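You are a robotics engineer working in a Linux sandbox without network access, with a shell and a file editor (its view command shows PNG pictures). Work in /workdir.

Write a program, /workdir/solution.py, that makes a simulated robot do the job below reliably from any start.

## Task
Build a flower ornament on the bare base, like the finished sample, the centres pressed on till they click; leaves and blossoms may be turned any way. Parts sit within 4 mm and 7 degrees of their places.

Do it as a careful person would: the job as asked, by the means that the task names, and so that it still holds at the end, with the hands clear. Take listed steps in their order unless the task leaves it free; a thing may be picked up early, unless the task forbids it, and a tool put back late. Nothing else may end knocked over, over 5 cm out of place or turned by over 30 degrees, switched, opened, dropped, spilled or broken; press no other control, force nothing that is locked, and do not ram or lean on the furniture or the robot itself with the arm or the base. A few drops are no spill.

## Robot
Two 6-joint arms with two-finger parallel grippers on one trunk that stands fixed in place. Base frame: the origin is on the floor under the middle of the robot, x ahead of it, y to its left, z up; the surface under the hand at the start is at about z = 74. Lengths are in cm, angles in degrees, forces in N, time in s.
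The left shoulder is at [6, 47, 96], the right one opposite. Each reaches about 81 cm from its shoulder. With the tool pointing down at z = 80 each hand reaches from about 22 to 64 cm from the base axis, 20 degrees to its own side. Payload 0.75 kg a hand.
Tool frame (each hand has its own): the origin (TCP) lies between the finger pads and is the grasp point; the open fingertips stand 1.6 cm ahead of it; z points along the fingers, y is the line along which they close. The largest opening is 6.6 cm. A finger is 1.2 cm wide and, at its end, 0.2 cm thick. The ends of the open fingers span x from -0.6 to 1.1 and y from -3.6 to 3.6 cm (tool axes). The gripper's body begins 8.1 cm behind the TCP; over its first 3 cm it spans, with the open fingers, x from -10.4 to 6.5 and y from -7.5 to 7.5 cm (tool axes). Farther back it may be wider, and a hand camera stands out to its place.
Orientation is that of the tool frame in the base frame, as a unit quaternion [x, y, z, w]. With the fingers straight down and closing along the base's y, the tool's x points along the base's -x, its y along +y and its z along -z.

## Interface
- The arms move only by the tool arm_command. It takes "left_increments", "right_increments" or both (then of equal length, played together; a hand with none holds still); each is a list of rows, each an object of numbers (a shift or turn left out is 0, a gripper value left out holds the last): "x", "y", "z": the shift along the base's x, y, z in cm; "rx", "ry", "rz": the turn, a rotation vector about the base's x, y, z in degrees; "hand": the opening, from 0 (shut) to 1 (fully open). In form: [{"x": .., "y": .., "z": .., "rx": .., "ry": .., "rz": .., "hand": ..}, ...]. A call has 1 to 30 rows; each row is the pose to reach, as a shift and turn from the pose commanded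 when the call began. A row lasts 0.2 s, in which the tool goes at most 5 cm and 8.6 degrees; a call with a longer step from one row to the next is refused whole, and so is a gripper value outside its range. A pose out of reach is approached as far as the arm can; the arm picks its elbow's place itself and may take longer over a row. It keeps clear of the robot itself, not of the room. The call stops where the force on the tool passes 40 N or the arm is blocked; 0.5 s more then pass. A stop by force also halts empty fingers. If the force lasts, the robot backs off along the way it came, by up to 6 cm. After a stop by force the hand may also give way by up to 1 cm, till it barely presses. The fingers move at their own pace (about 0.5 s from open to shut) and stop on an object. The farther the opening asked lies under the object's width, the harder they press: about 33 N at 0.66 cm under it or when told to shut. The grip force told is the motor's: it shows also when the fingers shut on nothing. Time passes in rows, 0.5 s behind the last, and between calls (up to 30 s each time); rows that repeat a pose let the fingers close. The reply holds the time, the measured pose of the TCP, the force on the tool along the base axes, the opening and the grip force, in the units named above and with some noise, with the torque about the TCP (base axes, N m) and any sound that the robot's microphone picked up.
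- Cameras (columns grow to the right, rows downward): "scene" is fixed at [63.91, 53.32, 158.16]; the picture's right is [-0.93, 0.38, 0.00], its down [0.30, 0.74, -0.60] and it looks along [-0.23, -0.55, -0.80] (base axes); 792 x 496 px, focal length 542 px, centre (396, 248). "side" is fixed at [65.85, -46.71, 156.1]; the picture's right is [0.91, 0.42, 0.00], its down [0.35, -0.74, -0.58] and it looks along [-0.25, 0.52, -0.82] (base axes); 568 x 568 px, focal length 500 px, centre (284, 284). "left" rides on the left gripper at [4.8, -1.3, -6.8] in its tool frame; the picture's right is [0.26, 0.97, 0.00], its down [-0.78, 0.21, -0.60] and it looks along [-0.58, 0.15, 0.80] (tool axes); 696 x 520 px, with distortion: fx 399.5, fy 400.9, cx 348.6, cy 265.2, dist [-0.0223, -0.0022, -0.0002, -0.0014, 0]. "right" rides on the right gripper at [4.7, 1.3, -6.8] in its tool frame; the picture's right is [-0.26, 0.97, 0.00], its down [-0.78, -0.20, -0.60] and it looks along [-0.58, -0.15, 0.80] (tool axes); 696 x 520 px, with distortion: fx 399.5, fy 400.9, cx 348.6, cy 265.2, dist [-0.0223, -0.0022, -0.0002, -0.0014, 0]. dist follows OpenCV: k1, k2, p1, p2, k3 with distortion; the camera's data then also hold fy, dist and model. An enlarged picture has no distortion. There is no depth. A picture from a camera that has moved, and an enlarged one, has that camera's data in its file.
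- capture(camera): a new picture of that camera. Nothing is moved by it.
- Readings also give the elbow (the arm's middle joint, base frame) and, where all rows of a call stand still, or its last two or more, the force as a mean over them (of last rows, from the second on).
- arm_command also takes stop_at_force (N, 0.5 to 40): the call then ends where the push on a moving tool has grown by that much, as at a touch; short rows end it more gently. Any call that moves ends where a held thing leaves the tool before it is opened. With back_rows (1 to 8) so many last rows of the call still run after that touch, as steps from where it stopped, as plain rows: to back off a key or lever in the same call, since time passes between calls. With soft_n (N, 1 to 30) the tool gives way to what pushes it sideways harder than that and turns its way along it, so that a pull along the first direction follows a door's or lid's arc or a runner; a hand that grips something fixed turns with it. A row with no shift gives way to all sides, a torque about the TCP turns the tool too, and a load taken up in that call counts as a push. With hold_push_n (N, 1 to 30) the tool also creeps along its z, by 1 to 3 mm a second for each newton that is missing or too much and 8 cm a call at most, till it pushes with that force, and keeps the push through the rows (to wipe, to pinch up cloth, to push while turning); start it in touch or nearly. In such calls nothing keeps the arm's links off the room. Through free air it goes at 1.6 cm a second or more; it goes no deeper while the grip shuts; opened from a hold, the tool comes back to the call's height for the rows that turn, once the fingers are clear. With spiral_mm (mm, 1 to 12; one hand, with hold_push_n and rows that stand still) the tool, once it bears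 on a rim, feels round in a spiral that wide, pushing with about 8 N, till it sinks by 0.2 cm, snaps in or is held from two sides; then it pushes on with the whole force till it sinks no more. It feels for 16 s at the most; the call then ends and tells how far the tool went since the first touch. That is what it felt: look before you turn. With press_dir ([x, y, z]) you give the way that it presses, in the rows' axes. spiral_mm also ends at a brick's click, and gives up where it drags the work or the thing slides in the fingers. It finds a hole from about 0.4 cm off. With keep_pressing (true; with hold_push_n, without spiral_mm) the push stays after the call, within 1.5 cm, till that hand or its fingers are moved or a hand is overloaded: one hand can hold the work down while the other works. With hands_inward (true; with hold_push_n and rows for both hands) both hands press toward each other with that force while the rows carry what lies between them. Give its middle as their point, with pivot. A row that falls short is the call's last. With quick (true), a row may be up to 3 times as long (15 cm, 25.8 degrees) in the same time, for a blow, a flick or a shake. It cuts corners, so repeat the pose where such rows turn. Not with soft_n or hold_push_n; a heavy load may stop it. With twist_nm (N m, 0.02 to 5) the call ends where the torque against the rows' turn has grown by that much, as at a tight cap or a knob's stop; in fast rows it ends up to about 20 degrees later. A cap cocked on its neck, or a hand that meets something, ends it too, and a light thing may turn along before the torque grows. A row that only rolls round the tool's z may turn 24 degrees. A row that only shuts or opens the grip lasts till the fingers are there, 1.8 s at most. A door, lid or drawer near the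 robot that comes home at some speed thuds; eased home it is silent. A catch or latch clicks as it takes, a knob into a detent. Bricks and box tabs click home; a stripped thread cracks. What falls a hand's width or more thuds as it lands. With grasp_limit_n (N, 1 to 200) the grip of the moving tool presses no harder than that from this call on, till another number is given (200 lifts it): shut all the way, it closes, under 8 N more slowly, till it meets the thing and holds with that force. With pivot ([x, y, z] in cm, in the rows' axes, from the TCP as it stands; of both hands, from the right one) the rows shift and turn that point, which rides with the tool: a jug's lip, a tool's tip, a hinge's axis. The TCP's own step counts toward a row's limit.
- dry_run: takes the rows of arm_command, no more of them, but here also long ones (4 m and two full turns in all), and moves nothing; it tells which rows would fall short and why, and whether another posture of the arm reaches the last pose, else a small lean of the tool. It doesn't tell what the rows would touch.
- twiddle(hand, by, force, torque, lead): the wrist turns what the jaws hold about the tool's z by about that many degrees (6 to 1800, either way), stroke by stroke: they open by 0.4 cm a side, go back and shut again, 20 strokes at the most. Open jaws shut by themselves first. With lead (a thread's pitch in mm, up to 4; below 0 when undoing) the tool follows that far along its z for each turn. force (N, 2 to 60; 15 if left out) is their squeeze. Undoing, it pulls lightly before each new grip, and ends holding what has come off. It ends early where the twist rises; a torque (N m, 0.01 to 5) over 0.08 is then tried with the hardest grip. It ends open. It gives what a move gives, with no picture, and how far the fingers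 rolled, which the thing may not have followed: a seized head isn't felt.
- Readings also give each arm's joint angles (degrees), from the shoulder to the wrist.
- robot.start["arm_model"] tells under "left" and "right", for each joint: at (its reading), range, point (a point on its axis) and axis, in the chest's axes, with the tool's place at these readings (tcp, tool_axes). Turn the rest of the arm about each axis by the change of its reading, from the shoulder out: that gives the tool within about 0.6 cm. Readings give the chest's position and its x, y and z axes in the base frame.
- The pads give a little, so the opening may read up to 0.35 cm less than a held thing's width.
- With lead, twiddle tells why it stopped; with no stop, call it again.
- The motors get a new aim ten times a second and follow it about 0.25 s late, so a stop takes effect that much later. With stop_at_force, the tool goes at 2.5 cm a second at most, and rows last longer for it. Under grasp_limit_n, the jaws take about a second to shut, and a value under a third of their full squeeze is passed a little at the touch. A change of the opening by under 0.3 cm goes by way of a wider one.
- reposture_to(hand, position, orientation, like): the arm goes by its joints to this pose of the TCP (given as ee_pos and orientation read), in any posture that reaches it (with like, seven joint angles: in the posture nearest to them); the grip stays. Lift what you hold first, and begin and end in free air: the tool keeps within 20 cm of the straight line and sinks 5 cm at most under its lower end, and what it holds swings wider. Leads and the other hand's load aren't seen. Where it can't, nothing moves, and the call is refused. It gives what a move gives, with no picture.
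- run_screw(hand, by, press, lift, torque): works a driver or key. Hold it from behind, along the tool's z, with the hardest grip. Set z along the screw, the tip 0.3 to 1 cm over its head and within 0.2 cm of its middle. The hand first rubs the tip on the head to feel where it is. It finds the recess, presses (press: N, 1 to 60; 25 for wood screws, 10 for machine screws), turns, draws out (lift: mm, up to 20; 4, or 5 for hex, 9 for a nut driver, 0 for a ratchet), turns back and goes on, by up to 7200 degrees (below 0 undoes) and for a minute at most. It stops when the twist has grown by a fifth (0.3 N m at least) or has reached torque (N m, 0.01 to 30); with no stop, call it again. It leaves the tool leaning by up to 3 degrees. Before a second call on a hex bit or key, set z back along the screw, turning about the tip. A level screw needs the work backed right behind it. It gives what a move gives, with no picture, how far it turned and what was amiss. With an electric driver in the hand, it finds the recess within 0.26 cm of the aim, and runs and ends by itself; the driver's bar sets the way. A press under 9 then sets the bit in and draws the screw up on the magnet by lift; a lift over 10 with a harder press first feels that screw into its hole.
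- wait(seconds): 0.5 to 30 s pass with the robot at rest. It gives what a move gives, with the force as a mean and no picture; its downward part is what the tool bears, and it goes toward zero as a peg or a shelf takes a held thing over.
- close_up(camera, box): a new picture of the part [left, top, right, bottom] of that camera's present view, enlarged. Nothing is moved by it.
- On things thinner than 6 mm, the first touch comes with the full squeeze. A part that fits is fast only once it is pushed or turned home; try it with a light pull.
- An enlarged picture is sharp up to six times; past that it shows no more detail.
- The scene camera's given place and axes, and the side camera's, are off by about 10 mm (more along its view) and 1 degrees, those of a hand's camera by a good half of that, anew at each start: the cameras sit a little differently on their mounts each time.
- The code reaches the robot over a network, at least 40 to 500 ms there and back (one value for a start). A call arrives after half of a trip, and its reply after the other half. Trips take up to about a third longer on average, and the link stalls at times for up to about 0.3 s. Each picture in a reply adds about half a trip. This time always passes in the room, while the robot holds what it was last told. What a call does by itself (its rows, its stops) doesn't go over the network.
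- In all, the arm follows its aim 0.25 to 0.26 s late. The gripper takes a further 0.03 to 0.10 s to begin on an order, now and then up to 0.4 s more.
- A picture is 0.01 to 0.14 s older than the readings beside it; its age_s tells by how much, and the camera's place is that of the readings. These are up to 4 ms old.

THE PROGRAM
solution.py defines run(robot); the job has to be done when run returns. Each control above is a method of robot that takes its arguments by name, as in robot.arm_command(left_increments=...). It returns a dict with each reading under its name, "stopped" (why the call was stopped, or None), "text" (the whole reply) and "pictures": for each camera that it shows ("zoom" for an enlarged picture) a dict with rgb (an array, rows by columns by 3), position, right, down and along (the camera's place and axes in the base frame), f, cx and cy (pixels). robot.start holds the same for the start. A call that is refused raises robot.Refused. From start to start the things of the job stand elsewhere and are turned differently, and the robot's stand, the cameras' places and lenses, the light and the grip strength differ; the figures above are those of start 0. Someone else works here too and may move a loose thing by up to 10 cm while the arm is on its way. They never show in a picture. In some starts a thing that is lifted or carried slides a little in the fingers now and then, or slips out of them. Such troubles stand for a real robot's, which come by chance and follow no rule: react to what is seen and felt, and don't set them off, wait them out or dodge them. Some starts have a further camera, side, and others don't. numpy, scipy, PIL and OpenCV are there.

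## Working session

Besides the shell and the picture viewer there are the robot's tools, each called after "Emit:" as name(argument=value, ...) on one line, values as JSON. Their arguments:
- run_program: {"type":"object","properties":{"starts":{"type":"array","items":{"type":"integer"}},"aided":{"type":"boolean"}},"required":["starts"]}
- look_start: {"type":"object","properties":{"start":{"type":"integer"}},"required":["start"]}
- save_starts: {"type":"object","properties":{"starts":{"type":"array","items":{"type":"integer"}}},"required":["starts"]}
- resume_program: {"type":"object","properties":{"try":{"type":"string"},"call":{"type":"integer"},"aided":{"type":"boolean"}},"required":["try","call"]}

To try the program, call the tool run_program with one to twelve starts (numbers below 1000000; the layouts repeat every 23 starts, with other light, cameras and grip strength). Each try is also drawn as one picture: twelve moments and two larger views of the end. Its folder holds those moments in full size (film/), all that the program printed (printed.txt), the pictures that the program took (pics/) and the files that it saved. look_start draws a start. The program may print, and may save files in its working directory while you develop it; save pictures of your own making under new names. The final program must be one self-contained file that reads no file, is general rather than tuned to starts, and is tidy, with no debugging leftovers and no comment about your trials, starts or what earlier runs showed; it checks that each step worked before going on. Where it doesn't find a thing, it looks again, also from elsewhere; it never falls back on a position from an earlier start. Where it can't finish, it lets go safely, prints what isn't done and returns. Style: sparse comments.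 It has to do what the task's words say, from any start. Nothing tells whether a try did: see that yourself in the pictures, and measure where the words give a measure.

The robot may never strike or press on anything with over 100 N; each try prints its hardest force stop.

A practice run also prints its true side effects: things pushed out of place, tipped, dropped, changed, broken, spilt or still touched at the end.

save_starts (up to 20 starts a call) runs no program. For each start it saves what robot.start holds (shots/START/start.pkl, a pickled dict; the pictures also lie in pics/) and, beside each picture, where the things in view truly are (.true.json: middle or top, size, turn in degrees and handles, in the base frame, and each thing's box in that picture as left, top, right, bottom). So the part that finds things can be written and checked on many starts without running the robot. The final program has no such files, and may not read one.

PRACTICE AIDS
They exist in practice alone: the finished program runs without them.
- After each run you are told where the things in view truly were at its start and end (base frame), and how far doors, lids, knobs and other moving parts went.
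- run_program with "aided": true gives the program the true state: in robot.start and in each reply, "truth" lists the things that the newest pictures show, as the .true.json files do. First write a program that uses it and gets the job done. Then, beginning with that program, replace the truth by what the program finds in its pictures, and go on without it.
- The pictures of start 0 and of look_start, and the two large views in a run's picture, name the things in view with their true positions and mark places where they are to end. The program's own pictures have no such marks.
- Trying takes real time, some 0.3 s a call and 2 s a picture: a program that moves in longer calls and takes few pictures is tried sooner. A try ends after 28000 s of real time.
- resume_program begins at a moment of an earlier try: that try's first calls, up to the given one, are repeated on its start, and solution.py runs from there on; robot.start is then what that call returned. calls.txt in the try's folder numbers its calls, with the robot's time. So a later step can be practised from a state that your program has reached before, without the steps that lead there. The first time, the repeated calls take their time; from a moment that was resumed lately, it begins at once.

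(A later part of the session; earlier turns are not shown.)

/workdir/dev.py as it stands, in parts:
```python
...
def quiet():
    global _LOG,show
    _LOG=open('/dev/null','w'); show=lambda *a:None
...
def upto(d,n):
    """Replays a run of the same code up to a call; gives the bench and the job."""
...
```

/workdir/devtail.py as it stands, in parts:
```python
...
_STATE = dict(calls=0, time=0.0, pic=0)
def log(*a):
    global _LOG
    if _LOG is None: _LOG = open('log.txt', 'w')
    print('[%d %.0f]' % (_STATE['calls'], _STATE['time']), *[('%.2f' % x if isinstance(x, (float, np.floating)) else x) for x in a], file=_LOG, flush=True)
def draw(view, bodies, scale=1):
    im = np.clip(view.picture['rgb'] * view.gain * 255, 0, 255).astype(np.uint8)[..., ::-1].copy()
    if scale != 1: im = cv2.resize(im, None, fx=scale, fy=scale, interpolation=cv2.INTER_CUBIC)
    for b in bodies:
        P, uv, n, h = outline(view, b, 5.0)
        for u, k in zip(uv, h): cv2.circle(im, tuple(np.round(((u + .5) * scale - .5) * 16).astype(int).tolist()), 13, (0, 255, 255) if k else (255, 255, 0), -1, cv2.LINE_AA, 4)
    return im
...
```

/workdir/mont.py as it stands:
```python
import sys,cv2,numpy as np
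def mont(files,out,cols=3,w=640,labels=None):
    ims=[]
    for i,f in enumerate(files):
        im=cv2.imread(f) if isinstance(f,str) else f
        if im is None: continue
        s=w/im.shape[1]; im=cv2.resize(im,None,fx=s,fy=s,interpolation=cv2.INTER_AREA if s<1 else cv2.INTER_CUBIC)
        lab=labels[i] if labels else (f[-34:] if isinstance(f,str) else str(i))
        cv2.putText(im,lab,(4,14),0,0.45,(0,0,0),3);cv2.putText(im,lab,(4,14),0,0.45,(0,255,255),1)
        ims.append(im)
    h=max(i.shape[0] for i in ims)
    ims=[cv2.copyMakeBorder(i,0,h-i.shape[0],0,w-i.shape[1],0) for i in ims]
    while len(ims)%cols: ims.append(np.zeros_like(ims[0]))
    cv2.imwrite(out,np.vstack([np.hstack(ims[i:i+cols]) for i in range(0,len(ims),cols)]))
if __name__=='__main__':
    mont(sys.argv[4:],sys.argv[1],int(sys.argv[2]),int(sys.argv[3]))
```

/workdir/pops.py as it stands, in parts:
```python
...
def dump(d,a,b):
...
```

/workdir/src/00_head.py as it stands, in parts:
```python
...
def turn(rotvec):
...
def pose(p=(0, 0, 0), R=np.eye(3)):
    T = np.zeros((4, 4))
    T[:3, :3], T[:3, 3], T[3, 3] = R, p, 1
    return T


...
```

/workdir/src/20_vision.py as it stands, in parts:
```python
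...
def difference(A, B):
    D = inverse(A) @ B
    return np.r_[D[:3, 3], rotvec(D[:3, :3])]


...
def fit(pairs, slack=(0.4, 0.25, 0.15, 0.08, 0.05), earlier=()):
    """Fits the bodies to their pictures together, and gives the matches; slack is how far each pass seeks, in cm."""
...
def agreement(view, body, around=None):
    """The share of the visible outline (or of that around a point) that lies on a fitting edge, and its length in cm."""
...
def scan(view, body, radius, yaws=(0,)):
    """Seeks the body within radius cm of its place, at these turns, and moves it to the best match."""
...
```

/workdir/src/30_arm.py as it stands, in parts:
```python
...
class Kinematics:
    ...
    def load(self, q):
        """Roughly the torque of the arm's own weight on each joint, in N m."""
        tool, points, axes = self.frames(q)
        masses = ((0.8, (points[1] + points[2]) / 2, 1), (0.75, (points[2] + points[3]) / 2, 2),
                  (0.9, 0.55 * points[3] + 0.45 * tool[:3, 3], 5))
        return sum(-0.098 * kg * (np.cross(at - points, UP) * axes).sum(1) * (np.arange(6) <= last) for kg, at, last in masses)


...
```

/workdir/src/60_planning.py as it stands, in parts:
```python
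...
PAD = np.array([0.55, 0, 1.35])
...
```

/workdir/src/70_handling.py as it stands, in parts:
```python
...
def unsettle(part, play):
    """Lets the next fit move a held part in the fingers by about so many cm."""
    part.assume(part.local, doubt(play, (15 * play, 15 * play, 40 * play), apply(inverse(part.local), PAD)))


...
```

```bash
cd /workdir && python3 - <<'E'
import glob,re,numpy as np
for d in sorted(glob.glob('runs/02[6-9]_*')):
    mv=''
    try: L=open(d+'/log.txt').read().splitlines()
    except: continue
    for l in L:
        if 'MOVE' in l: mv=' '.join(l.split()[4:7])
        if '  hold' in l:
            a,b=re.findall(r'\[([^\]]*)\]',l)[1:3]
            a,b=np.array(a.split(),float),np.array(b.split(),float)
            if len(b)>1 or np.linalg.norm(a[3:])>7: print(d[5:],l.split()[0],mv[:22],a,b)
E
```

```text
027_start11 [55  [ 0.04 -0.05 -0.03 -0.2  -0.17  0.05] [0.73 0.7  0.64]
027_start11 [151  [ 0.07  0.02  0.04 -0.05 -0.5   0.4 ] [0.7  0.64 0.65]
027_start11 [153  [-0.   -0.03 -0.   -0.15  0.05  0.06] [0.75 0.72 0.66]
027_start23 [64  [ 0.07  0.02 -0.01 -0.1   0.14 -0.51] [0.83 0.83 0.79]
028_start46 [151 green leaf [68.31 [ 1.900e-01 -2.200e-01 -1.000e-02  2.000e-02 -6.900e-01 -2.462e+01] [0.38 0.94]
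028_start46 [232 white blossom [ [-0.01 -0.05 -0.03  1.08 -0.41 -0.31] [0.79 0.77 0.73]
028_start46 [234 white blossom [ [-0.03 -0.03 -0.03  1.01  0.84 -1.19] [0.75 0.7  0.64]
028_start46 [286 11.6 cm stem [-0.09  0.06 -0.    0.1   0.57 -0.11] [0.79 0.71 0.67]
028_start46 [314 green leaf [40.07 [-0.   -0.   -0.03  0.68  0.16  0.14] [0.8  0.5  0.47]
028_start46 [425 green leaf [ [ 0.    0.   -0.01 -0.2  -0.1   0.02] [0.81 0.52 0.47]
028_start47 [155 green leaf [37.75 [ 0.04 -0.02 -0.02  1.02 -0.33  0.1 ] [0.83 0.81 0.76]
028_start47 [157 green leaf [37.75 [-0.02 -0.   -0.28 -0.26  3.02  0.05] [0.57 0.92]
028_start47 [180 white blossom [ [-0.03  0.01  0.13 -0.02 -0.48 -0.12] [0.67 0.66 0.28]
028_start47 [183 white blossom [ [-0.05 -0.04  0.01 -0.39  0.29 -0.79] [0.72 0.69 0.63]
028_start47 [437 15.6 cm stem [ 0.01  0.01  0.   -0.15  0.07  0.14] [0.79 0.76 0.7 ]
028_start49 [140 green leaf [ [ 0.01 -0.   -0.03  0.07 -0.3  -0.14] [0.83 0.53 0.44]
028_start49 [368 green leaf [32.29 [-0.01  0.01 -0.06  0.22  0.33 -0.03] [0.81 0.53 0.49]
028_start49 [487 green leaf [ [ 0.04 -0.03 -0.06 -0.36 -0.6  -0.24] [0.83 0.78 0.73]
028_start51 [199 white blossom [ [-0.05  0.05  0.05 -0.12  0.21  0.24] [0.82 0.79 0.74]
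028_start51 [201 white blossom [ [-0.01 -0.    0.01  0.13  0.09  0.07] [0.78 0.75 0.7 ]
028_start51 [250 11.6 cm stem [-0.01 -0.02 -0.01 -0.18  0.08  0.09] [0.8  0.78 0.72]
028_start51 [389 13.6 cm stem [ 0.15 -0.18 -0.02 -0.81 -0.34 -0.57] [0.82 0.82 0.76]
028_start52 [120 white blossom [ [-0.01  0.01  0.01  0.17  0.33  0.15] [0.67 0.64 0.59]
028_start52 [187 white blossom [30.9 [-0.07 -0.02 -0.01  0.2   0.1   0.13] [0.75 0.73 0.68]
028_start52 [189 white blossom [30.9 [ 0.   -0.01 -0.03  0.11  0.04  0.44] [0.77 0.75 0.69]
028_start52 [255 11.6 cm stem [ 0.03  0.12  0.02  0.96  0.01 -0.53] [0.74 0.72 0.66]
028_start52 [397 green leaf [23.54 [-0.08 -0.11 -0.02  0.47  0.11  8.52] [0.98]
028_start53 [139 white blossom [ [-0.09 -0.01  0.01  0.01  0.22 -0.27] [0.81 0.79 0.73]
028_start53 [141 white blossom [ [-0.01 -0.01  0.   -0.16  0.08 -0.12] [0.71 0.69 0.63]
028_start53 [171 9.6 cm stem [-0.03 -0.    0.01  0.29  0.21 -0.38] [0.82 0.8  0.74]
028_start53 [227 white blossom [32.9 [-0.04 -0.01  0.01  0.37  0.48  0.88] [0.7  0.68 0.62]
028_start53 [229 white blossom [32.9 [-0.01 -0.02 -0.01 -0.06  0.29  0.52] [0.74 0.72 0.66]
028_start53 [277 11.6 cm stem [-0.17 -0.05  0.03 -0.16  1.13  1.79] [0.84 0.84 0.78]
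028_start53 [420 green leaf [32.05 [ 0.01 -0.01 -0.03  0.12 -0.37 -0.04] [0.85 0.83 0.78]
028_start54 [175 white blossom [ [ 0.06  0.1   0.24 -0.3  -0.24 -0.44] [0.71 0.69 0.64]
028_start56 [109 green leaf [61.62 [ 0.16  0.    0.08 -0.35 -0.2  11.47] [0.98]
028_start56 [113 green leaf [61.62 [ 0.01  0.01 -0.02 -0.13  0.51  0.32] [0.78 0.77 0.71]
028_start56 [175 white blossom [ [-0.07 -0.01  0.05 -0.26  0.61  0.03] [0.66 0.63 0.58]
028_start56 [178 white blossom [ [-0.06 -0.03  0.01 -0.13  0.16 -0.34] [0.78 0.76 0.71]
028_start56 [429 15.6 cm stem [-0.02  0.06  0.02  0.29  0.16  0.02] [0.84 0.82 0.76]
028_start59 [349 13.6 cm stem [-0.08 -0.13 -0.   -0.49  0.34 -0.2 ] [0.77 0.75 0.69]
028_start63 [129 white blossom [ [ 0.07  0.15  0.11  0.23 -0.26 -0.47] [0.83 0.8  0.75]
028_start63 [131 white blossom [ [ 0.02  0.01 -0.    0.07 -0.08  0.1 ] [0.68 0.65 0.6 ]
028_start63 [200 white blossom [33.09 [-0.05  0.07  0.04  0.02 -0.1   0.26] [0.75 0.73 0.68]
028_start63 [202 white blossom [33.09 [-0.01 -0.   -0.01  0.17  0.13  0.5 ] [0.78 0.76 0.71]
028_start63 [330 pink blossom [25.79 [ 0.58 -0.02 -0.07 -0.37  0.14 -0.05] [0.05 0.95]
028_start63 [442 purple blossom [ [ 0.13 -0.44 -0.06 -0.64  0.56  0.31] [0.07 0.95]
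028_start63 [469 yellow centre [24.05 [-0.04 -0.    0.15  0.16 -0.27 -0.  ] [0.84 0.82 0.77]
028_start63 [471 yellow centre [24.05 [ 0.   -0.01 -0.03  0.21  0.04 -0.13] [0.77 0.74 0.68]
028_start64 [82 orange heart [ [ 0.01 -0.02  0.01  0.05 -0.13  0.14] [0.83 0.66 0.75]
028_start64 [208 yellow centre [38.93 [ 0.07  0.05  0.18  0.15 -0.47  0.05] [0.8  0.78 0.69]
028_start64 [429 yellow centre [38.9 [-0.04 -0.01  0.12  1.8  -2.27 -1.48] [0.81 0.91]
028_start64 [432 yellow centre [38.9 [-0.01  0.02 -0.02  0.16 -0.21 -0.01] [0.81 0.79 0.69]
028_start68 [100 orange heart [ [-0.03 -0.19 -0.26 10.4   0.74 -0.81] [0.23 0.54 0.52]
028_start68 [124 green leaf [ [-0.15 -0.07  0.04  1.18 -0.85 20.36] [0.35 0.91]
028_start68 [158 9.6 cm stem [ 0.08  0.05  0.02  0.62 -0.84 -0.27] [0.83 0.8  0.75]
028_start68 [221 white blossom [ [0.05 0.08 0.07 0.24 0.14 0.25] [0.71 0.7  0.64]
028_start68 [247 yellow centre [38.18 [-0.04  0.01  0.   -0.35 -0.26 -0.32] [0.84 0.8  0.76]
028_start68 [385 13.6 cm stem [-0.03 -0.1   0.   -0.19  0.06  1.03] [0.82 0.8  0.76]
028_start68 [432 green leaf [ [-0.04 -0.04  0.04  0.01  0.48  0.3 ] [0.8  0.48 0.43]
028_start68 [435 green leaf [ [-0.02  0.01 -0.06 -0.8   0.22 -0.13] [0.84 0.45 0.38]
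028_start68 [551 green leaf [26.03 [ 0.01  0.   -0.03 -0.3  -0.07 -0.07] [0.83 0.44 0.41]
029_start70 [103 green leaf [63.79 [ 0.14 -0.16  0.05 -0.3  -0.38 -8.46] [0.95]
029_start70 [144 green leaf [37.5 [ 0.06 -0.06  0.02  0.4  -0.21  0.24] [0.84 0.82 0.76]
029_start70 [171 white blossom [ [-0.07 -0.01 -0.   -0.36 -0.24  0.22] [0.73 0.71 0.21]
029_start70 [329 13.6 cm stem [ 0.1  -0.   -0.01 -0.16 -0.18 -0.76] [0.85 0.84 0.8 ]
029_start70 [361 green leaf [32.94 [ 0.01 -0.01 -0.02 -0.18 -0.02  0.07] [0.79 0.49 0.44]
029_start70 [497 green leaf [39.85 [-0.04  0.09  0.06  0.02  1.82 -0.89] [0.75 0.62 0.58]
029_start71 [81 orange heart [ [-0.13  0.17 -0.29 17.12  4.76 -4.92] [0.67 0.71 0.65]
029_start71 [113 orange heart [33.52 [-0.13  0.18 -0.26 16.41  4.42 -4.81] [0.66 0.68 0.63]
029_start71 [184 green leaf [ [-0.01 -0.01 -0.04 -0.41  0.17 -0.07] [0.84 0.57 0.52]
029_start71 [408 green leaf [ [-0.01 -0.05 -0.16 -1.27 -3.    0.31] [0.84 0.81 0.75]
029_start71 [503 15.6 cm stem [ 0.04  0.06 -0.02  0.16 -0.05  0.08] [0.83 0.8  0.7 ]
029_start71 [505 15.6 cm stem [ 0.14  0.06  0.02  0.26 -0.62  0.29] [0.85 0.83 0.77]
029_start71 [535 green leaf [65.62 [-6.000e-02 -1.000e-02  7.000e-02  4.990e+00  1.382e+01 -9.030e+00] [0.28 0.51 0.46]
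029_start71 [537 green leaf [65.62 [ 0.22 -0.01  0.46  6.5  -7.22  1.57] [0.37 0.42 0.25]
029_start73 [57 red heart [ [ 0.18  0.05  0.23 -0.15 -0.45  0.08] [0.08 0.94]
029_start73 [108 white blossom [65.82 [ 0.04  0.1   0.2  -0.24  0.44 -0.27] [0.67 0.65 0.59]
029_start73 [110 white blossom [65.82 [ 0.    0.   -0.02 -0.16 -0.01 -0.15] [0.69 0.67 0.62]
029_start73 [176 white blossom [38.84 [-0.08 -0.09 -0.   -0.05 -0.13  0.35] [0.83 0.8  0.74]
029_start73 [178 white blossom [38.84 [-0.   -0.01  0.    0.04 -0.04  0.27] [0.83 0.81 0.76]
029_start78 [178 white blossom [ [ 0.02  0.03 -0.01  0.22 -0.08 -0.24] [0.83 0.81 0.76]
029_start80 [196 white blossom [ [-0.06  0.05 -0.02 -0.    0.34  0.19] [0.76 0.74 0.69]
029_start80 [347 yellow centre [45.14 [-0.07 -0.06  0.07  0.45  0.01 -0.14] [0.72 0.7  0.71]
029_start81 [98 orange heart [ [-0.02 -0.09 -0.03 -0.54 -0.18 -0.01] [0.72 0.72 0.66]
029_start81 [180 white blossom [ [ 0.04 -0.05  0.02 -0.34 -0.35 -0.95] [0.74 0.68 0.29]
029_start81 [262 green leaf [30.52 [-0.01  0.   -0.07 -0.53  0.36  0.15] [0.85 0.42 0.37]
029_start81 [327 yellow centre [53.16 [ 0.05  0.05 -0.06 -0.22  0.28  0.01] [0.8  0.78 0.73]
029_start81 [383 green leaf [54.58 [-0.01 -0.04  0.04 -0.32 -0.88 -0.82] [0.75 0.68 0.61]
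029_start81 [437 yellow centre [23.07 [ 0.01  0.    0.01 -0.09  0.16  0.14] [0.82 0.78 0.68]
029_start81 [494 green leaf [ [-0.05 -0.    0.   -1.02  0.54 -0.45] [0.8  0.79 0.29]
029_start81 [518 blue blossom [20.68 [ 0.04  0.03  0.01  0.19 -0.33 -0.26] [0.85 0.82 0.76]
029_start81 [545 yellow centre [54.95 [-0.   -0.01  0.   -0.08 -0.07 -0.06] [0.8  0.78 0.35]
029_start83 [59 red heart [56.87 [-0.01 -0.    0.01 -0.61 -0.02  0.27] [0.73 0.71 0.44]
029_start83 [160 white blossom [ [ 0.02  0.02  0.03 -0.13 -0.14 -0.08] [0.85 0.82 0.77]
029_start83 [163 white blossom [ [0.   0.02 0.   0.13 0.   0.31] [0.74 0.72 0.66]
029_start83 [261 pink blossom [46.98 [-0.06  0.02 -0.03 -0.36  0.35 -0.58] [0.74 0.71 0.65]
029_start84 [143 9.6 cm stem [-0.    0.21 -0.01  1.85  0.06  0.87] [0.84 0.82 0.77]
029_start84 [199 white blossom [58.87 [-0.05  0.02  0.07  0.08  0.09 -0.5 ] [0.84 0.81 0.76]
029_start84 [201 white blossom [58.87 [-0.02  0.01  0.01 -0.18  0.16 -0.05] [0.81 0.78 0.73]
029_start84 [509 green leaf [ [ 0.03 -0.01 -0.   -0.26 -0.46 -0.04] [0.69 0.67 0.61]
029_start85 [206 white blossom [ [ 0.05  0.    0.01  0.25 -0.1   0.48] [0.81 0.79 0.74]
029_start85 [208 white blossom [ [ 0.    0.01  0.    0.15 -0.08  0.39] [0.68 0.66 0.61]
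029_start85 [333 yellow centre [62.29 [ 0.02 -0.02  0.26 -0.04 -1.92 -0.9 ] [0.84 0.96]
029_start85 [399 green leaf [ [ 0.01 -0.07 -0.04  0.19  1.03 -9.54] [0.96]
029_start88 [183 white blossom [ [-0.05 -0.02 -0.04 -0.4  -0.23  0.87] [0.72 0.69 0.61]
029_start88 [185 white blossom [ [ 0.02  0.03 -0.04  0.42  0.62 -0.18] [0.82 0.8  0.74]
029_start89 [161 9.6 cm stem [ 0.   -0.03  0.    0.11 -0.11 -0.44] [0.77 0.76 0.69]
029_start89 [213 white blossom [ [-0.01 -0.    0.   -0.12  0.07  0.11] [0.82 0.8  0.74]
029_start89 [362 13.6 cm stem [ 0.08  0.1   0.03  0.61 -0.22  0.71] [0.75 0.73 0.61]
029_start89 [441 yellow centre [41.16 [-0.01  0.03  0.26  1.03 -2.22 -0.88] [0.85 0.96]
029_start89 [469 15.6 cm stem [-0.05 -0.01 -0.01  0.05  0.2   2.35] [0.85 0.86]
029_start90 [138 green leaf [63.06 [ 0.3   0.19  0.3   1.15 -0.43 18.58] [0.19 0.95]
029_start90 [159 green leaf [ [ 0.02 -0.02 -0.   -0.19 -0.28 -0.09] [0.84 0.81 0.76]
029_start90 [497 15.6 cm stem [ 0.01 -0.02 -0.02 -0.15 -0.2  -0.13] [0.79 0.76 0.73]
```

```bash
cd /workdir && python3 -c "
import cv2,glob,numpy as np
fs=glob.glob('runs/028_start68/dbg/0100*hold*')+glob.glob('runs/029_start71/dbg/0113*hold*')+glob.glob('runs/029_start71/dbg/0535*hold*')+glob.glob('runs/029_start71/dbg/0537*hold*')
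ims=[cv2.resize(cv2.imread(f),(696,520)) for f in fs]
cv2.imwrite('v.png',np.vstack([np.hstack(ims[:2]),np.hstack(ims[2:4])]))"; awk -F'[][ ]' '($2>=108 && $2<=130)||($2>=520 && $2<=550)' runs/029_start71/log.txt | cut -c1-210;  awk -F'[][ ]' '($2>=96 && $2<=116)' runs/028_start68/log.txt | cut -c1-210
```

```text
[110 201]   hold 4.21 [ 0.03 -0.03 -0.04 -0.02  0.3  -0.02] [0.97]
[113 210]   hold 4.21 [-0.13  0.18 -0.26 16.41  4.42 -4.81] [0.66 0.68 0.63]
[114 210]   sight right [ 0.71 11.54] 8.23 [1. 1.] [0.66 1.4 ] False off [-0.37  0.16  2.3 ] hand [0. 0. 0. 0. 0. 0.] lean [0. 0.]
[116 214]   sight left [0.42 6.54] 2.77 [0.79 0.99] [ 1.82 24.26] False off [-0.37  0.16  2.3 ] hand [0. 0. 0. 0. 0. 0.] lean [0. 0.]
[118 217]   sight left [0.69 3.72] 2.58 [1. 1.] [ 2.03 23.35] True off [-0.39  0.27  2.23] hand [-0.02  0.01 -0.01 -0.23 -1.   -2.56] lean [0. 0.]
[120 223]   sight left [ 0.64 10.79] 6.92 [0.71 1.  ] [ 2.83 27.58] True off [-0.32  0.08  2.41] hand [  0.06  -0.11   0.13 -11.27  -2.31   2.96] lean [0. 0.]
[121 226]   dip 0.65 [0.04 0.02 1.07] trim [-0.01  0.04 -0.36] [0.6 1.6 0.4]
[122 226]   sight left [0.87 8.1 ] 7.03 [0.68 1.  ] [ 3.09 24.79] True off [-0.08 -0.28  2.56] hand [-0.   -0.07  0.09 -3.02 -1.28  1.03] lean [0. 0.]
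[123 228]   dip 0.50 [0.08 0.19 0.58] trim [-0.12  0.08 -0.4 ] [-0.4  0.   0.6]
[124 231]   dip -0.50 [-0.05 -0.21 -0.41] trim [-0.12  0.08 -0.4 ] [ 0.4 -0.2  0.4]
[125 232]   dip -1.45 [-0.02 -0.22 -1.02] trim [-0.12  0.08 -0.4 ] [-0.6  0.   8.6]
[126 234]   dip -1.45 [-0.02 -0.22 -1.02] trim [-0.12  0.08 -0.4 ] [-3.4 -3.3  7.6]
[130 238]   inspect 0.82 11.84 0.02 lean [-1.04  0.01] [0. 0.] [ 0.73 11.78  0.9  11.84]
[130 238] MOVE the green leaf [58.04 -5.63 74.01] -2.53 right (346, 0.0, -0.15) 32 to [ 26. -19.  74.]
[520 890]   inspect 0.97 17.29 -0.10 lean [ 0.01 -0.11] [0. 0.] [ 0.98 10.85  0.97 17.29]
[520 890] MOVE the green leaf [65.62 15.41 74.  ] -1.65 left (333, 0.0, -0.7) 42 to the leaf on the 15.6 cm stem
[522 896]   locate leaf [65.4  15.29 74.01] 32.01 0.93 12.76 0.93 lean 0.24 anchor [0.01 0.01 0.04]
[524 899]   locate leaf [65.53 15.32 74.  ] 32.46 0.93 12.62 0.93 lean 0.07 anchor [-0.03  0.01 -0.01]
[531 908]   at part [0.01 0.21 0.08]
[535 913]   hold 2.35 [-0.06 -0.01  0.07  4.99 13.82 -9.03] [0.28 0.51 0.46]
[537 918]   hold 2.35 [ 0.22 -0.01  0.46  6.5  -7.22  1.57] [0.37 0.42 0.25]
[538 918]   sight left [0.55 9.92] 5.44 [0.97] [3.82] True off [ 0.13 -0.1   7.02] hand [-0.13  0.07 -0.24 -2.47 -5.57  0.48] lean [-0.86 -0.29]
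[539 918]   sight scene [0.92 8.98] 8.27 [0.95] [18.37] True off [ 0.13 -0.08  7.07] hand [-0.02  0.02 -0.26 -3.53 -6.62  0.86] lean [-0.05 -0.3 ]
[540 922]   dip 2.54 [-0.04 -0.37  2.64] trim [-0.32 -0.03 -0.08] [ 0.6 -0.9  1.5]
[541 922]   sight left [0.55 9.34] 5.12 [0.98] [6.59] True off [-0.13 -0.14  5.42] hand [-0.22 -0.08 -0.17 -2.24 12.84 -2.04] lean [-0.03 -0.18]
[542 922]   sight scene [0.99 9.47] 9.38 [0.96] [17.91] True off [-0.01 -0.4   5.56] hand [ 0.06  0.   -0.05 -3.77 -0.92 -0.37] lean [-0.03 -0.18]
[543 926]   dip 0.50 [-0.01 -0.28  0.56] trim [-0.47 -0.04 -0.12] [ 0.5 -0.9  1.3]
[544 928]   dip -0.50 [-0.01 -0.05 -0.55] trim [-0.47 -0.04 -0.12] [0.7 0.  1.6]
[545 930]   dip -1.75 [-0.07 -0.03 -1.7 ] trim [-0.47 -0.04 -0.12] [ 0.3 -0.5  1.5]
[546 932]   dip -2.90 [-0.03 -0.01 -2.9 ] trim [-0.47 -0.04 -0.12] [0.1 0.5 1.6]
[546 932]   straighten [ 0.02  0.08 -0.  ]
[550 936]   inspect 0.82 11.67 -0.01 lean [-1.42 -2.56] [-0.08 -0.45] [ 1.    1.82  0.79 11.67]
[550 936] MOVE the blue blossom [25.    5.27 74.01] -0.06 right (144, 0.57, 0.0) 26 to the blossom on the 15.6 cm stem
[97 195]   hold 4.20 [ 0.02 -0.1   0.03  0.03  0.39 -0.5 ] [0.86]
[100 206]   hold 4.20 [-0.03 -0.19 -0.26 10.4   0.74 -0.81] [0.23 0.54 0.52]
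[101 206]   sight right [0.73 9.98] 7.30 [0.8  0.97] [ 1.42 18.75] True off [-0.16 -0.19  2.75] hand [-0.    0.   -0.01  0.77  0.07 -0.14] lean [0. 0.]
[103 209]   sight left [0.6  7.71] 4.62 [0.88 1.  ] [ 3.07 24.9 ] True off [-0.11 -0.26  2.81] hand [ 0.04 -0.05  0.05 -3.75 -1.69  1.73] lean [0. 0.]
[104 213]   dip 0.65 [0.14 0.09 0.68] trim [-0.08  0.12 -0.03] [0.8 0.7 0.9]
[105 213]   sight right [ 0.6  10.87] 6.52 [0.   0.93] [ 0.   15.35] True off [0.09 0.11 1.84] hand [-0.01  0.03 -0.07  3.1   0.31 -0.46] lean [0. 0.]
[106 213]   sight left [0.83 8.98] 7.42 [0.98 0.99] [ 1.77 21.97] True off [0.1  0.05 1.96] hand [ 0.01 -0.03  0.05 -3.42 -0.01  0.36] lean [0. 0.]
[107 216]   dip 0.50 [-0.01  0.1   0.54] trim [-0.13  0.1  -0.06] [0.3 1.7 2.1]
[108 219]   dip -0.50 [ 0.07 -0.05 -0.51] trim [-0.13  0.1  -0.06] [1.3 0.2 0.5]
[109 221]   dip -1.45 [ 0.09 -0.04 -1.15] trim [-0.13  0.1  -0.06] [-3.6 -3.8  5.7]
[113 225]   inspect 0.73 11.24 0.06 lean [-1.04  0.07] [0. 0.] [ 0.67 11.24  0.81  9.89]
[113 225] MOVE the green leaf [ 64.66 -11.34  73.99] -3.54 right (40, 0.0, -1.3) 37 to [26. -8. 74.]
[115 245]   locate leaf [ 64.49 -11.52  73.99] -25.26 0.86 13.97 0.86 lean 0.21 anchor [-0.01  0.01  0.02]
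```

View /workdir/v.png

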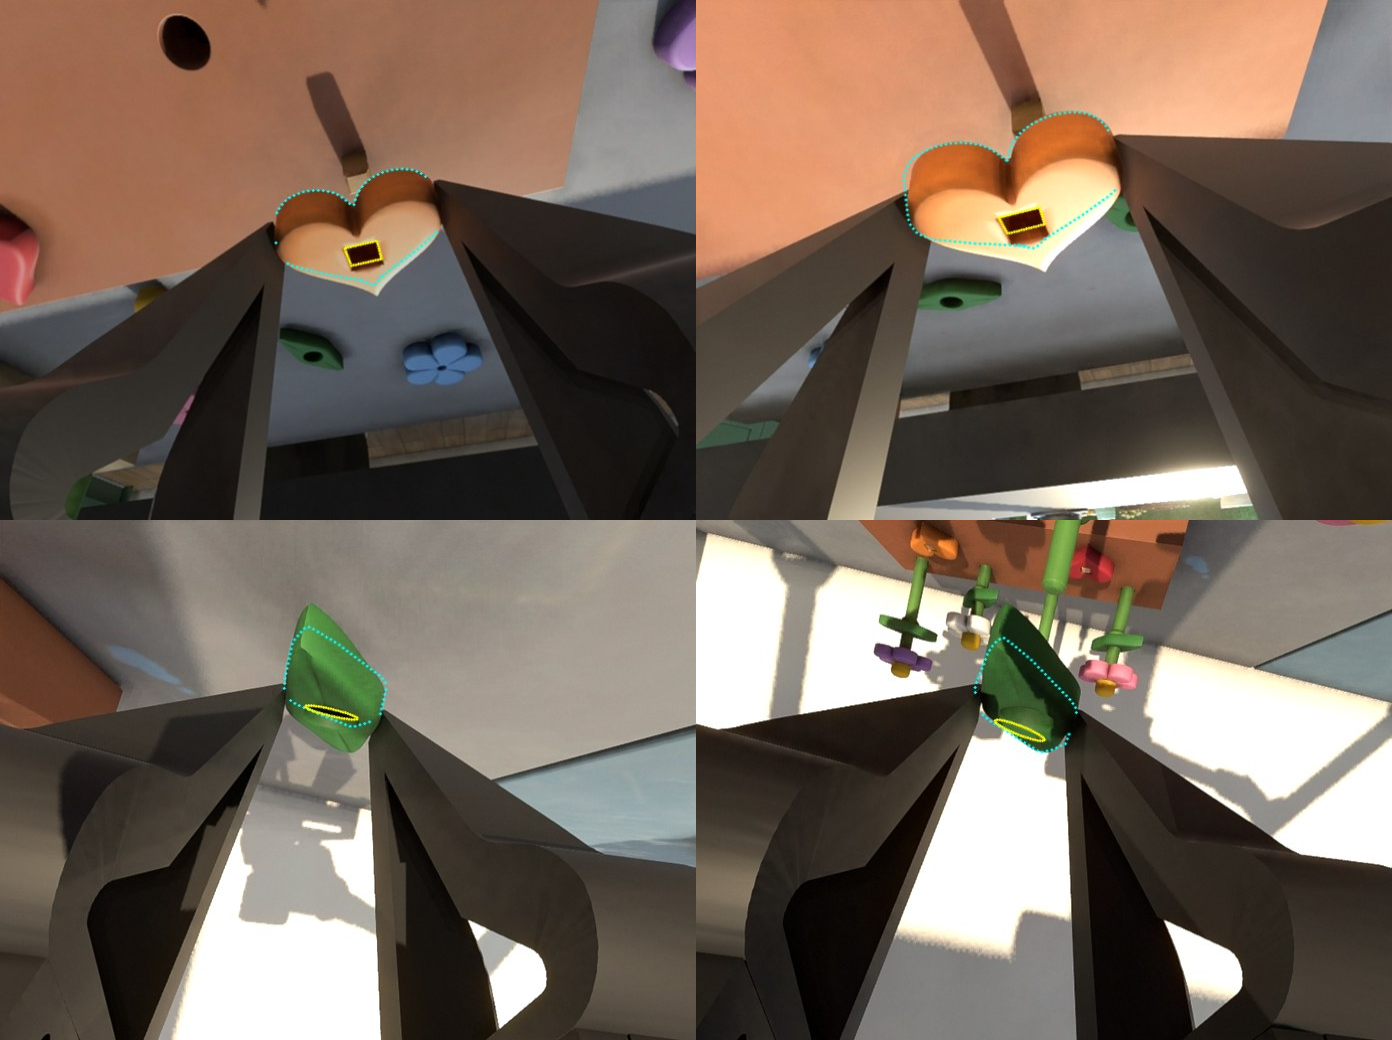

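```bash
cd /workdir && cat dev.py; ls runs/029_start71 runs/029_start71/pics | head -30
```

```text
import glob,json,pickle,sys,os
exec(''.join(open(f).read() for f in sorted(glob.glob('/workdir/src/*.py'))))
if 'run' not in globals(): run=None
exec(open('/workdir/devtail.py').read())
_LOG=sys.stdout
from mont import mont
def truth(s):
    T={}
    for k in (s%23,s%23+23):
      for f in glob.glob(f'/workdir/shots/{k}/pics/*.true.json'):
        for t in json.load(open(f))['things']: T[(t['name'],tuple(t['centre']))]=t
    return list(T.values())
def tbase(s):
    t=[t for t in truth(s) if 'base' in t['name']][0]; return pose(t['centre'][:2]+[74],yawed(t['yaw']))
def u8(im): return np.clip(im*255,0,255).astype(np.uint8)[...,::-1].copy()
def records(d):
    f=open(d+'/rec.pkl','rb'); S=pickle.load(f); L=[]
    while True:
        try: L.append(pickle.load(f))
        except Exception: return S,L
class Replay:
    """Gives back the recorded replies of a run, in order; skips pictures that are not asked for."""
    class Refused(Exception): pass
    def __init__(self,d):
        self.d=d; self.start,self.L=records(d); self.i=0
        F=sorted(glob.glob(d+'/pics/*_zoom.png'),key=lambda f:int(os.path.basename(f).split('_')[0]))
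        self.files=dict(zip([i for i,l in enumerate(self.L) if l[0]=='close_up'],F))
    def reply(self,i):
        r=self.L[i][2]; _STATE['calls']=i+1; _STATE['time']=r.get('time',_STATE['time'])
        if r.get('truth'): _STATE['truth']=r['truth']
        return dict(r,pictures={c:dict(p,rgb=cv2.imread(self.files[i])[...,::-1].copy()) for c,p in r['pictures'].items()})
    def __getattr__(self,name):
        def call(**kw):
            while self.L[self.i][0]!=name or self.L[self.i][1].get('camera')!=kw.get('camera'):
                assert self.L[self.i][0]=='close_up',(self.i,self.L[self.i][0],name)
                self.i+=1
            self.i+=1
            return self.reply(self.i-1)
        return call
class Mock:
    class Refused(Exception): pass
    def __init__(self,s): self.start=pickle.load(open(f'/workdir/shots/{s}/start.pkl','rb'))
def plot(series,w=620,h=400,title=''):
    im=np.full((h,w,3),255,np.uint8); Y=np.concatenate([np.ravel(s) for s in series]); lo,hi=Y.min()-1e-6,Y.max()+1e-6; cols=[(0,0,0),(0,0,220),(0,160,0),(220,0,0),(0,180,220),(200,0,200),(180,180,0),(120,120,120)]
    st=10**np.floor(np.log10((hi-lo)/2))
    for g in np.arange(np.ceil(lo/st)*st,hi,st):
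        y=int(h-10-(g-lo)/(hi-lo)*(h-30)); cv2.line(im,(0,y),(w,y),(225,225,225)); cv2.putText(im,'%g'%round(g,4),(2,y),0,.35,(0,0,0))
    for s,c in zip(series,cols):
        p=np.column_stack([np.linspace(30,w-5,len(s)),h-10-(np.array(s)-lo)/(hi-lo)*(h-30)]).astype(np.int32); cv2.polylines(im,[p],False,c,1,cv2.LINE_AA)
        for u in p: cv2.circle(im,tuple(u.tolist()),2,c,-1)
    cv2.putText(im,title,(60,14),0,.5,(0,0,0)); return im
def quiet():
    global _LOG,show
    _LOG=open('/dev/null','w'); show=lambda *a:None
class Stop(BaseException): pass
def upto(d,n):
    """Replays a run of the same code up to a call; gives the bench and the job."""
    R=Replay('runs/'+d); reply=R.reply
    def limited(i):
        if i>=n: raise Stop
        return reply(i)
    R.reply=limited
    global _LOG,show
    keep=_LOG,show; quiet()
    b=Bench(R); j=None
    try: b.survey(); j=Job(b); j.build()
    except Stop: pass
    _LOG,show=keep
    return b,j
def why(room,q,working=False):
    tool=room.arm.kin.forward(q); local=apply(inverse(tool),room.balls[:,:3]); out=np.maximum(np.abs(local-room.middle)-room.half,0)
    g=np.sqrt((out*out).sum(2))-room.balls[:,3]-room.pad[:,None]; i,k=np.unravel_index(np.argmin(g),g.shape)
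    fl=room.over(apply(tool,room.corners)).reshape(-1,8).min(1)-room.pad
    return 'clear %.2f box %d gap %.2f ball %s floor box %d %.2f'%(room.clearance(q,working),i,g.min(),room.balls[k].round(1),8+np.argmin(fl[8:]),fl[8:].min())
runs/029_start71:
calls.txt
dbg
film
film.png
log.txt
pics
printed.txt
rec.pkl
solution.py

runs/029_start71/pics:
000_left.json
000_left.png
000_right.json
000_right.png
000_scene.json
000_scene.png
000_side.json
000_side.png
003_zoom.json
003_zoom.png
004_zoom.json
004_zoom.png
005_zoom.json
005_zoom.png
007_zoom.json
007_zoom.png
008_zoom.json
008_zoom.png
```

```bash
cd /workdir && mkdir -p holds && cat > t63.py <<'E'
import dev,pickle,sys
from dev import *
orig=dev.check_hold
for d in sys.argv[1:]:
    def patched(bench,arm):
        look=bench.look
        def spy(eye,points=None):
            v=look(eye,points); pickle.dump((v,arm.held),open('holds/%s_%03d_%s.pkl'%(d,dev._STATE['calls'],arm.held.kind),'wb')); return v
        bench.look=spy
        try: orig(bench,arm)
        finally: del bench.look
    dev.check_hold=patched
    try: upto(d,10000)
    except BaseException as e: print(d,'ended',dev._STATE['calls'],repr(e)[:100])
    else: print(d,'ok',dev._STATE['calls'])
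E
cp -r src old/src_029
(OMP_NUM_THREADS=1 python3 t63.py 029_start71 028_start68 028_start46 029_start90 > a.txt 2>&1 &  OMP_NUM_THREADS=1 python3 t63.py 028_start63 029_start81 029_start73 028_start47 > b.txt 2>&1; wait); cat a.txt b.txt; ls holds | wc -l; du -sh holds
```

```text
Still running in the background as job /tmp/bash_jobs.1000/7e64d5520841 (pid 11334).
```

```bash
cd /workdir && cat a.txt b.txt; ls holds | wc -l; du -sh holds; cat > t64.py <<'E'
import dev,pickle,sys,glob,time
from dev import *
quiet()
class A: pass
def test(f,fn=None):
    v,p=pickle.load(open(f,'rb')); before=p.local.copy()
    b=A(); b.look=lambda arm:v; a=A(); a.held=p; a.holding=True; a.opening=0
    try: (fn or dev.check_hold)(b,a)
    except Failed: pass
    return v,p,agreement(v,p)[0],difference(before,p.local)*[1,1,1,57,57,57]
if __name__=='__main__':
    out={}; t=time.time()
    for f in sorted(glob.glob('holds/*.pkl')):
        v,p,s,d=test(f); out[f]=(s,d)
    pickle.dump(out,open(sys.argv[1],'wb'))
    S=np.array([o[0] for o in out.values()]); print(len(S),S.mean(),np.percentile(S,[0,2,5,10,25,50]),time.time()-t)
    if len(sys.argv)>2:
        old=pickle.load(open(sys.argv[2],'rb'))
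        for f,(s,d) in out.items():
            if np.abs((d-old[f][1])/[.06,.06,.06,1.5,1.5,2]).max()>1 or abs(s-old[f][0])>0.08: print(f[6:-4],'%.2f'%old[f][0],old[f][1].round(2),'-> %.2f'%s,d.round(2))
    else:
        for f,(s,d) in out.items():
            if s<0.72: print(f[6:-4],'%.2f'%s,d.round(2))
E
python3 t64.py h0.pkl
```

```text
Trying again: out of reach.
Trying again: out of reach.
029_start71 ok 614
Trying again: the yellow centre lies otherwise than planned.
028_start68 ok 617
Trying again: the green leaf is not where it was taken to be.
Trying again: the green leaf did not come to rest between the fingers.
Trying again: the right arm was stopped: stopped in row 9 (right hand): the held thing left the tool; the commanded pose is now the measured one.
028_start46 ok 610
029_start90 ok 593
Trying again: the right arm was stopped: stopped in row 6 (right hand): the held thing left the tool; the commanded pose is now the measured one.
028_start63 ok 597
029_start81 ok 563
029_start73 ok 544
028_start47 ok 541
323
406M	holds
323 0.9375328175925649 [0.46 0.71 0.78 0.84 0.92 0.96] 69.10617756843567
028_start47_180_blossom 0.69 [-0.03  0.01  0.13 -0.02 -0.48 -0.12]
028_start63_131_blossom 0.69 [ 0.02  0.01 -0.    0.07 -0.08  0.1 ]
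028_start68_100_heart 0.57 [-0.03 -0.19 -0.26 10.4   0.74 -0.81]
029_start71_535_leaf 0.54 [-0.06 -0.01  0.07  4.99 13.82 -9.03]
029_start71_537_leaf 0.46 [ 0.22 -0.01  0.46  6.5  -7.22  1.57]
029_start73_108_blossom 0.68 [ 0.04  0.1   0.2  -0.24  0.44 -0.27]
029_start73_110_blossom 0.71 [ 0.    0.   -0.02 -0.16 -0.01 -0.15]
```

```bash
cd /workdir && cat > t65.py <<'E'
from t64 import *
ims=[]
for f in ('029_start71_535_leaf','029_start71_537_leaf'):
    v,p=pickle.load(open('holds/'+f+'.pkl','rb')); before=p.local.copy(); res=[]
    ims.append(draw(v,[p]))
    for pitch in (-24,-12,0,12,24):
      for roll in (-10,0,10):
        p.local=pose(PAD)@pose(R=turn([0,np.radians(pitch),0]))@pose(-PAD)@before@pose(R=turn([np.radians(roll),0,0]))
        unsettle(p,0.25); scan(v,p,0.75,np.arange(-60,61,10)); fit([(v,p)],(0.375,0.25,0.15,0.08,0.05))
        res.append((agreement(v,p)[0],pitch,roll,p.local))
    res.sort(key=lambda r:-r[0])
    for r in res[:8]: print(f,'%.2f'%r[0],r[1],r[2],difference(before,r[3])*[1,1,1,57,57,57])
    p.local=res[0][3]; ims.append(draw(v,[p]))
ims=[cv2.resize(i[40:300,180:500],None,fx=2,fy=2) for i in ims]
cv2.imwrite('v.png',np.vstack([np.hstack(ims[:2]),np.hstack(ims[2:4])]))
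E
python3 t65.py
```

```text
029_start71_535_leaf 0.90 -12 10 [ 0.18 -0.11  0.2  -0.86 -0.78 -7.81]
029_start71_535_leaf 0.89 -12 0 [ 0.18 -0.11  0.2  -1.54 -0.71 -7.87]
029_start71_535_leaf 0.88 -12 -10 [ 0.17 -0.12  0.2  -2.11 -0.61 -7.92]
029_start71_535_leaf 0.77 -24 10 [ 0.36 -0.11  0.18 -0.57 -3.83 -5.12]
029_start71_535_leaf 0.55 0 10 [-0.04 -0.    0.06  5.8  13.54 -8.87]
029_start71_535_leaf 0.54 0 -10 [-0.11  0.    0.09  4.28 14.11 -9.18]
029_start71_535_leaf 0.54 0 0 [-0.06 -0.01  0.07  4.99 13.82 -9.03]
029_start71_535_leaf 0.53 12 0 [ -0.14  -0.01   0.09   4.49  13.11 -10.06]
029_start71_537_leaf 0.89 -12 -10 [  0.35  -0.11   0.15  -7.02 -15.67   1.17]
029_start71_537_leaf 0.87 -12 0 [  0.34  -0.09   0.16  -5.86 -15.67   1.35]
029_start71_537_leaf 0.87 -24 -10 [  0.41  -0.13   0.15  -7.82 -16.16   1.32]
029_start71_537_leaf 0.87 -12 10 [  0.32  -0.08   0.16  -4.69 -15.58   1.48]
029_start71_537_leaf 0.86 -24 0 [  0.39  -0.11   0.15  -6.41 -16.13   1.47]
029_start71_537_leaf 0.58 0 -10 [  0.26  -0.16   0.13  -7.55 -13.18  -4.2 ]
029_start71_537_leaf 0.54 24 10 [ -0.45   0.15  -0.16  19.36  30.87 -30.99]
029_start71_537_leaf 0.49 24 -10 [ -0.39  -0.03   0.07  -7.96  23.64 -20.57]
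```

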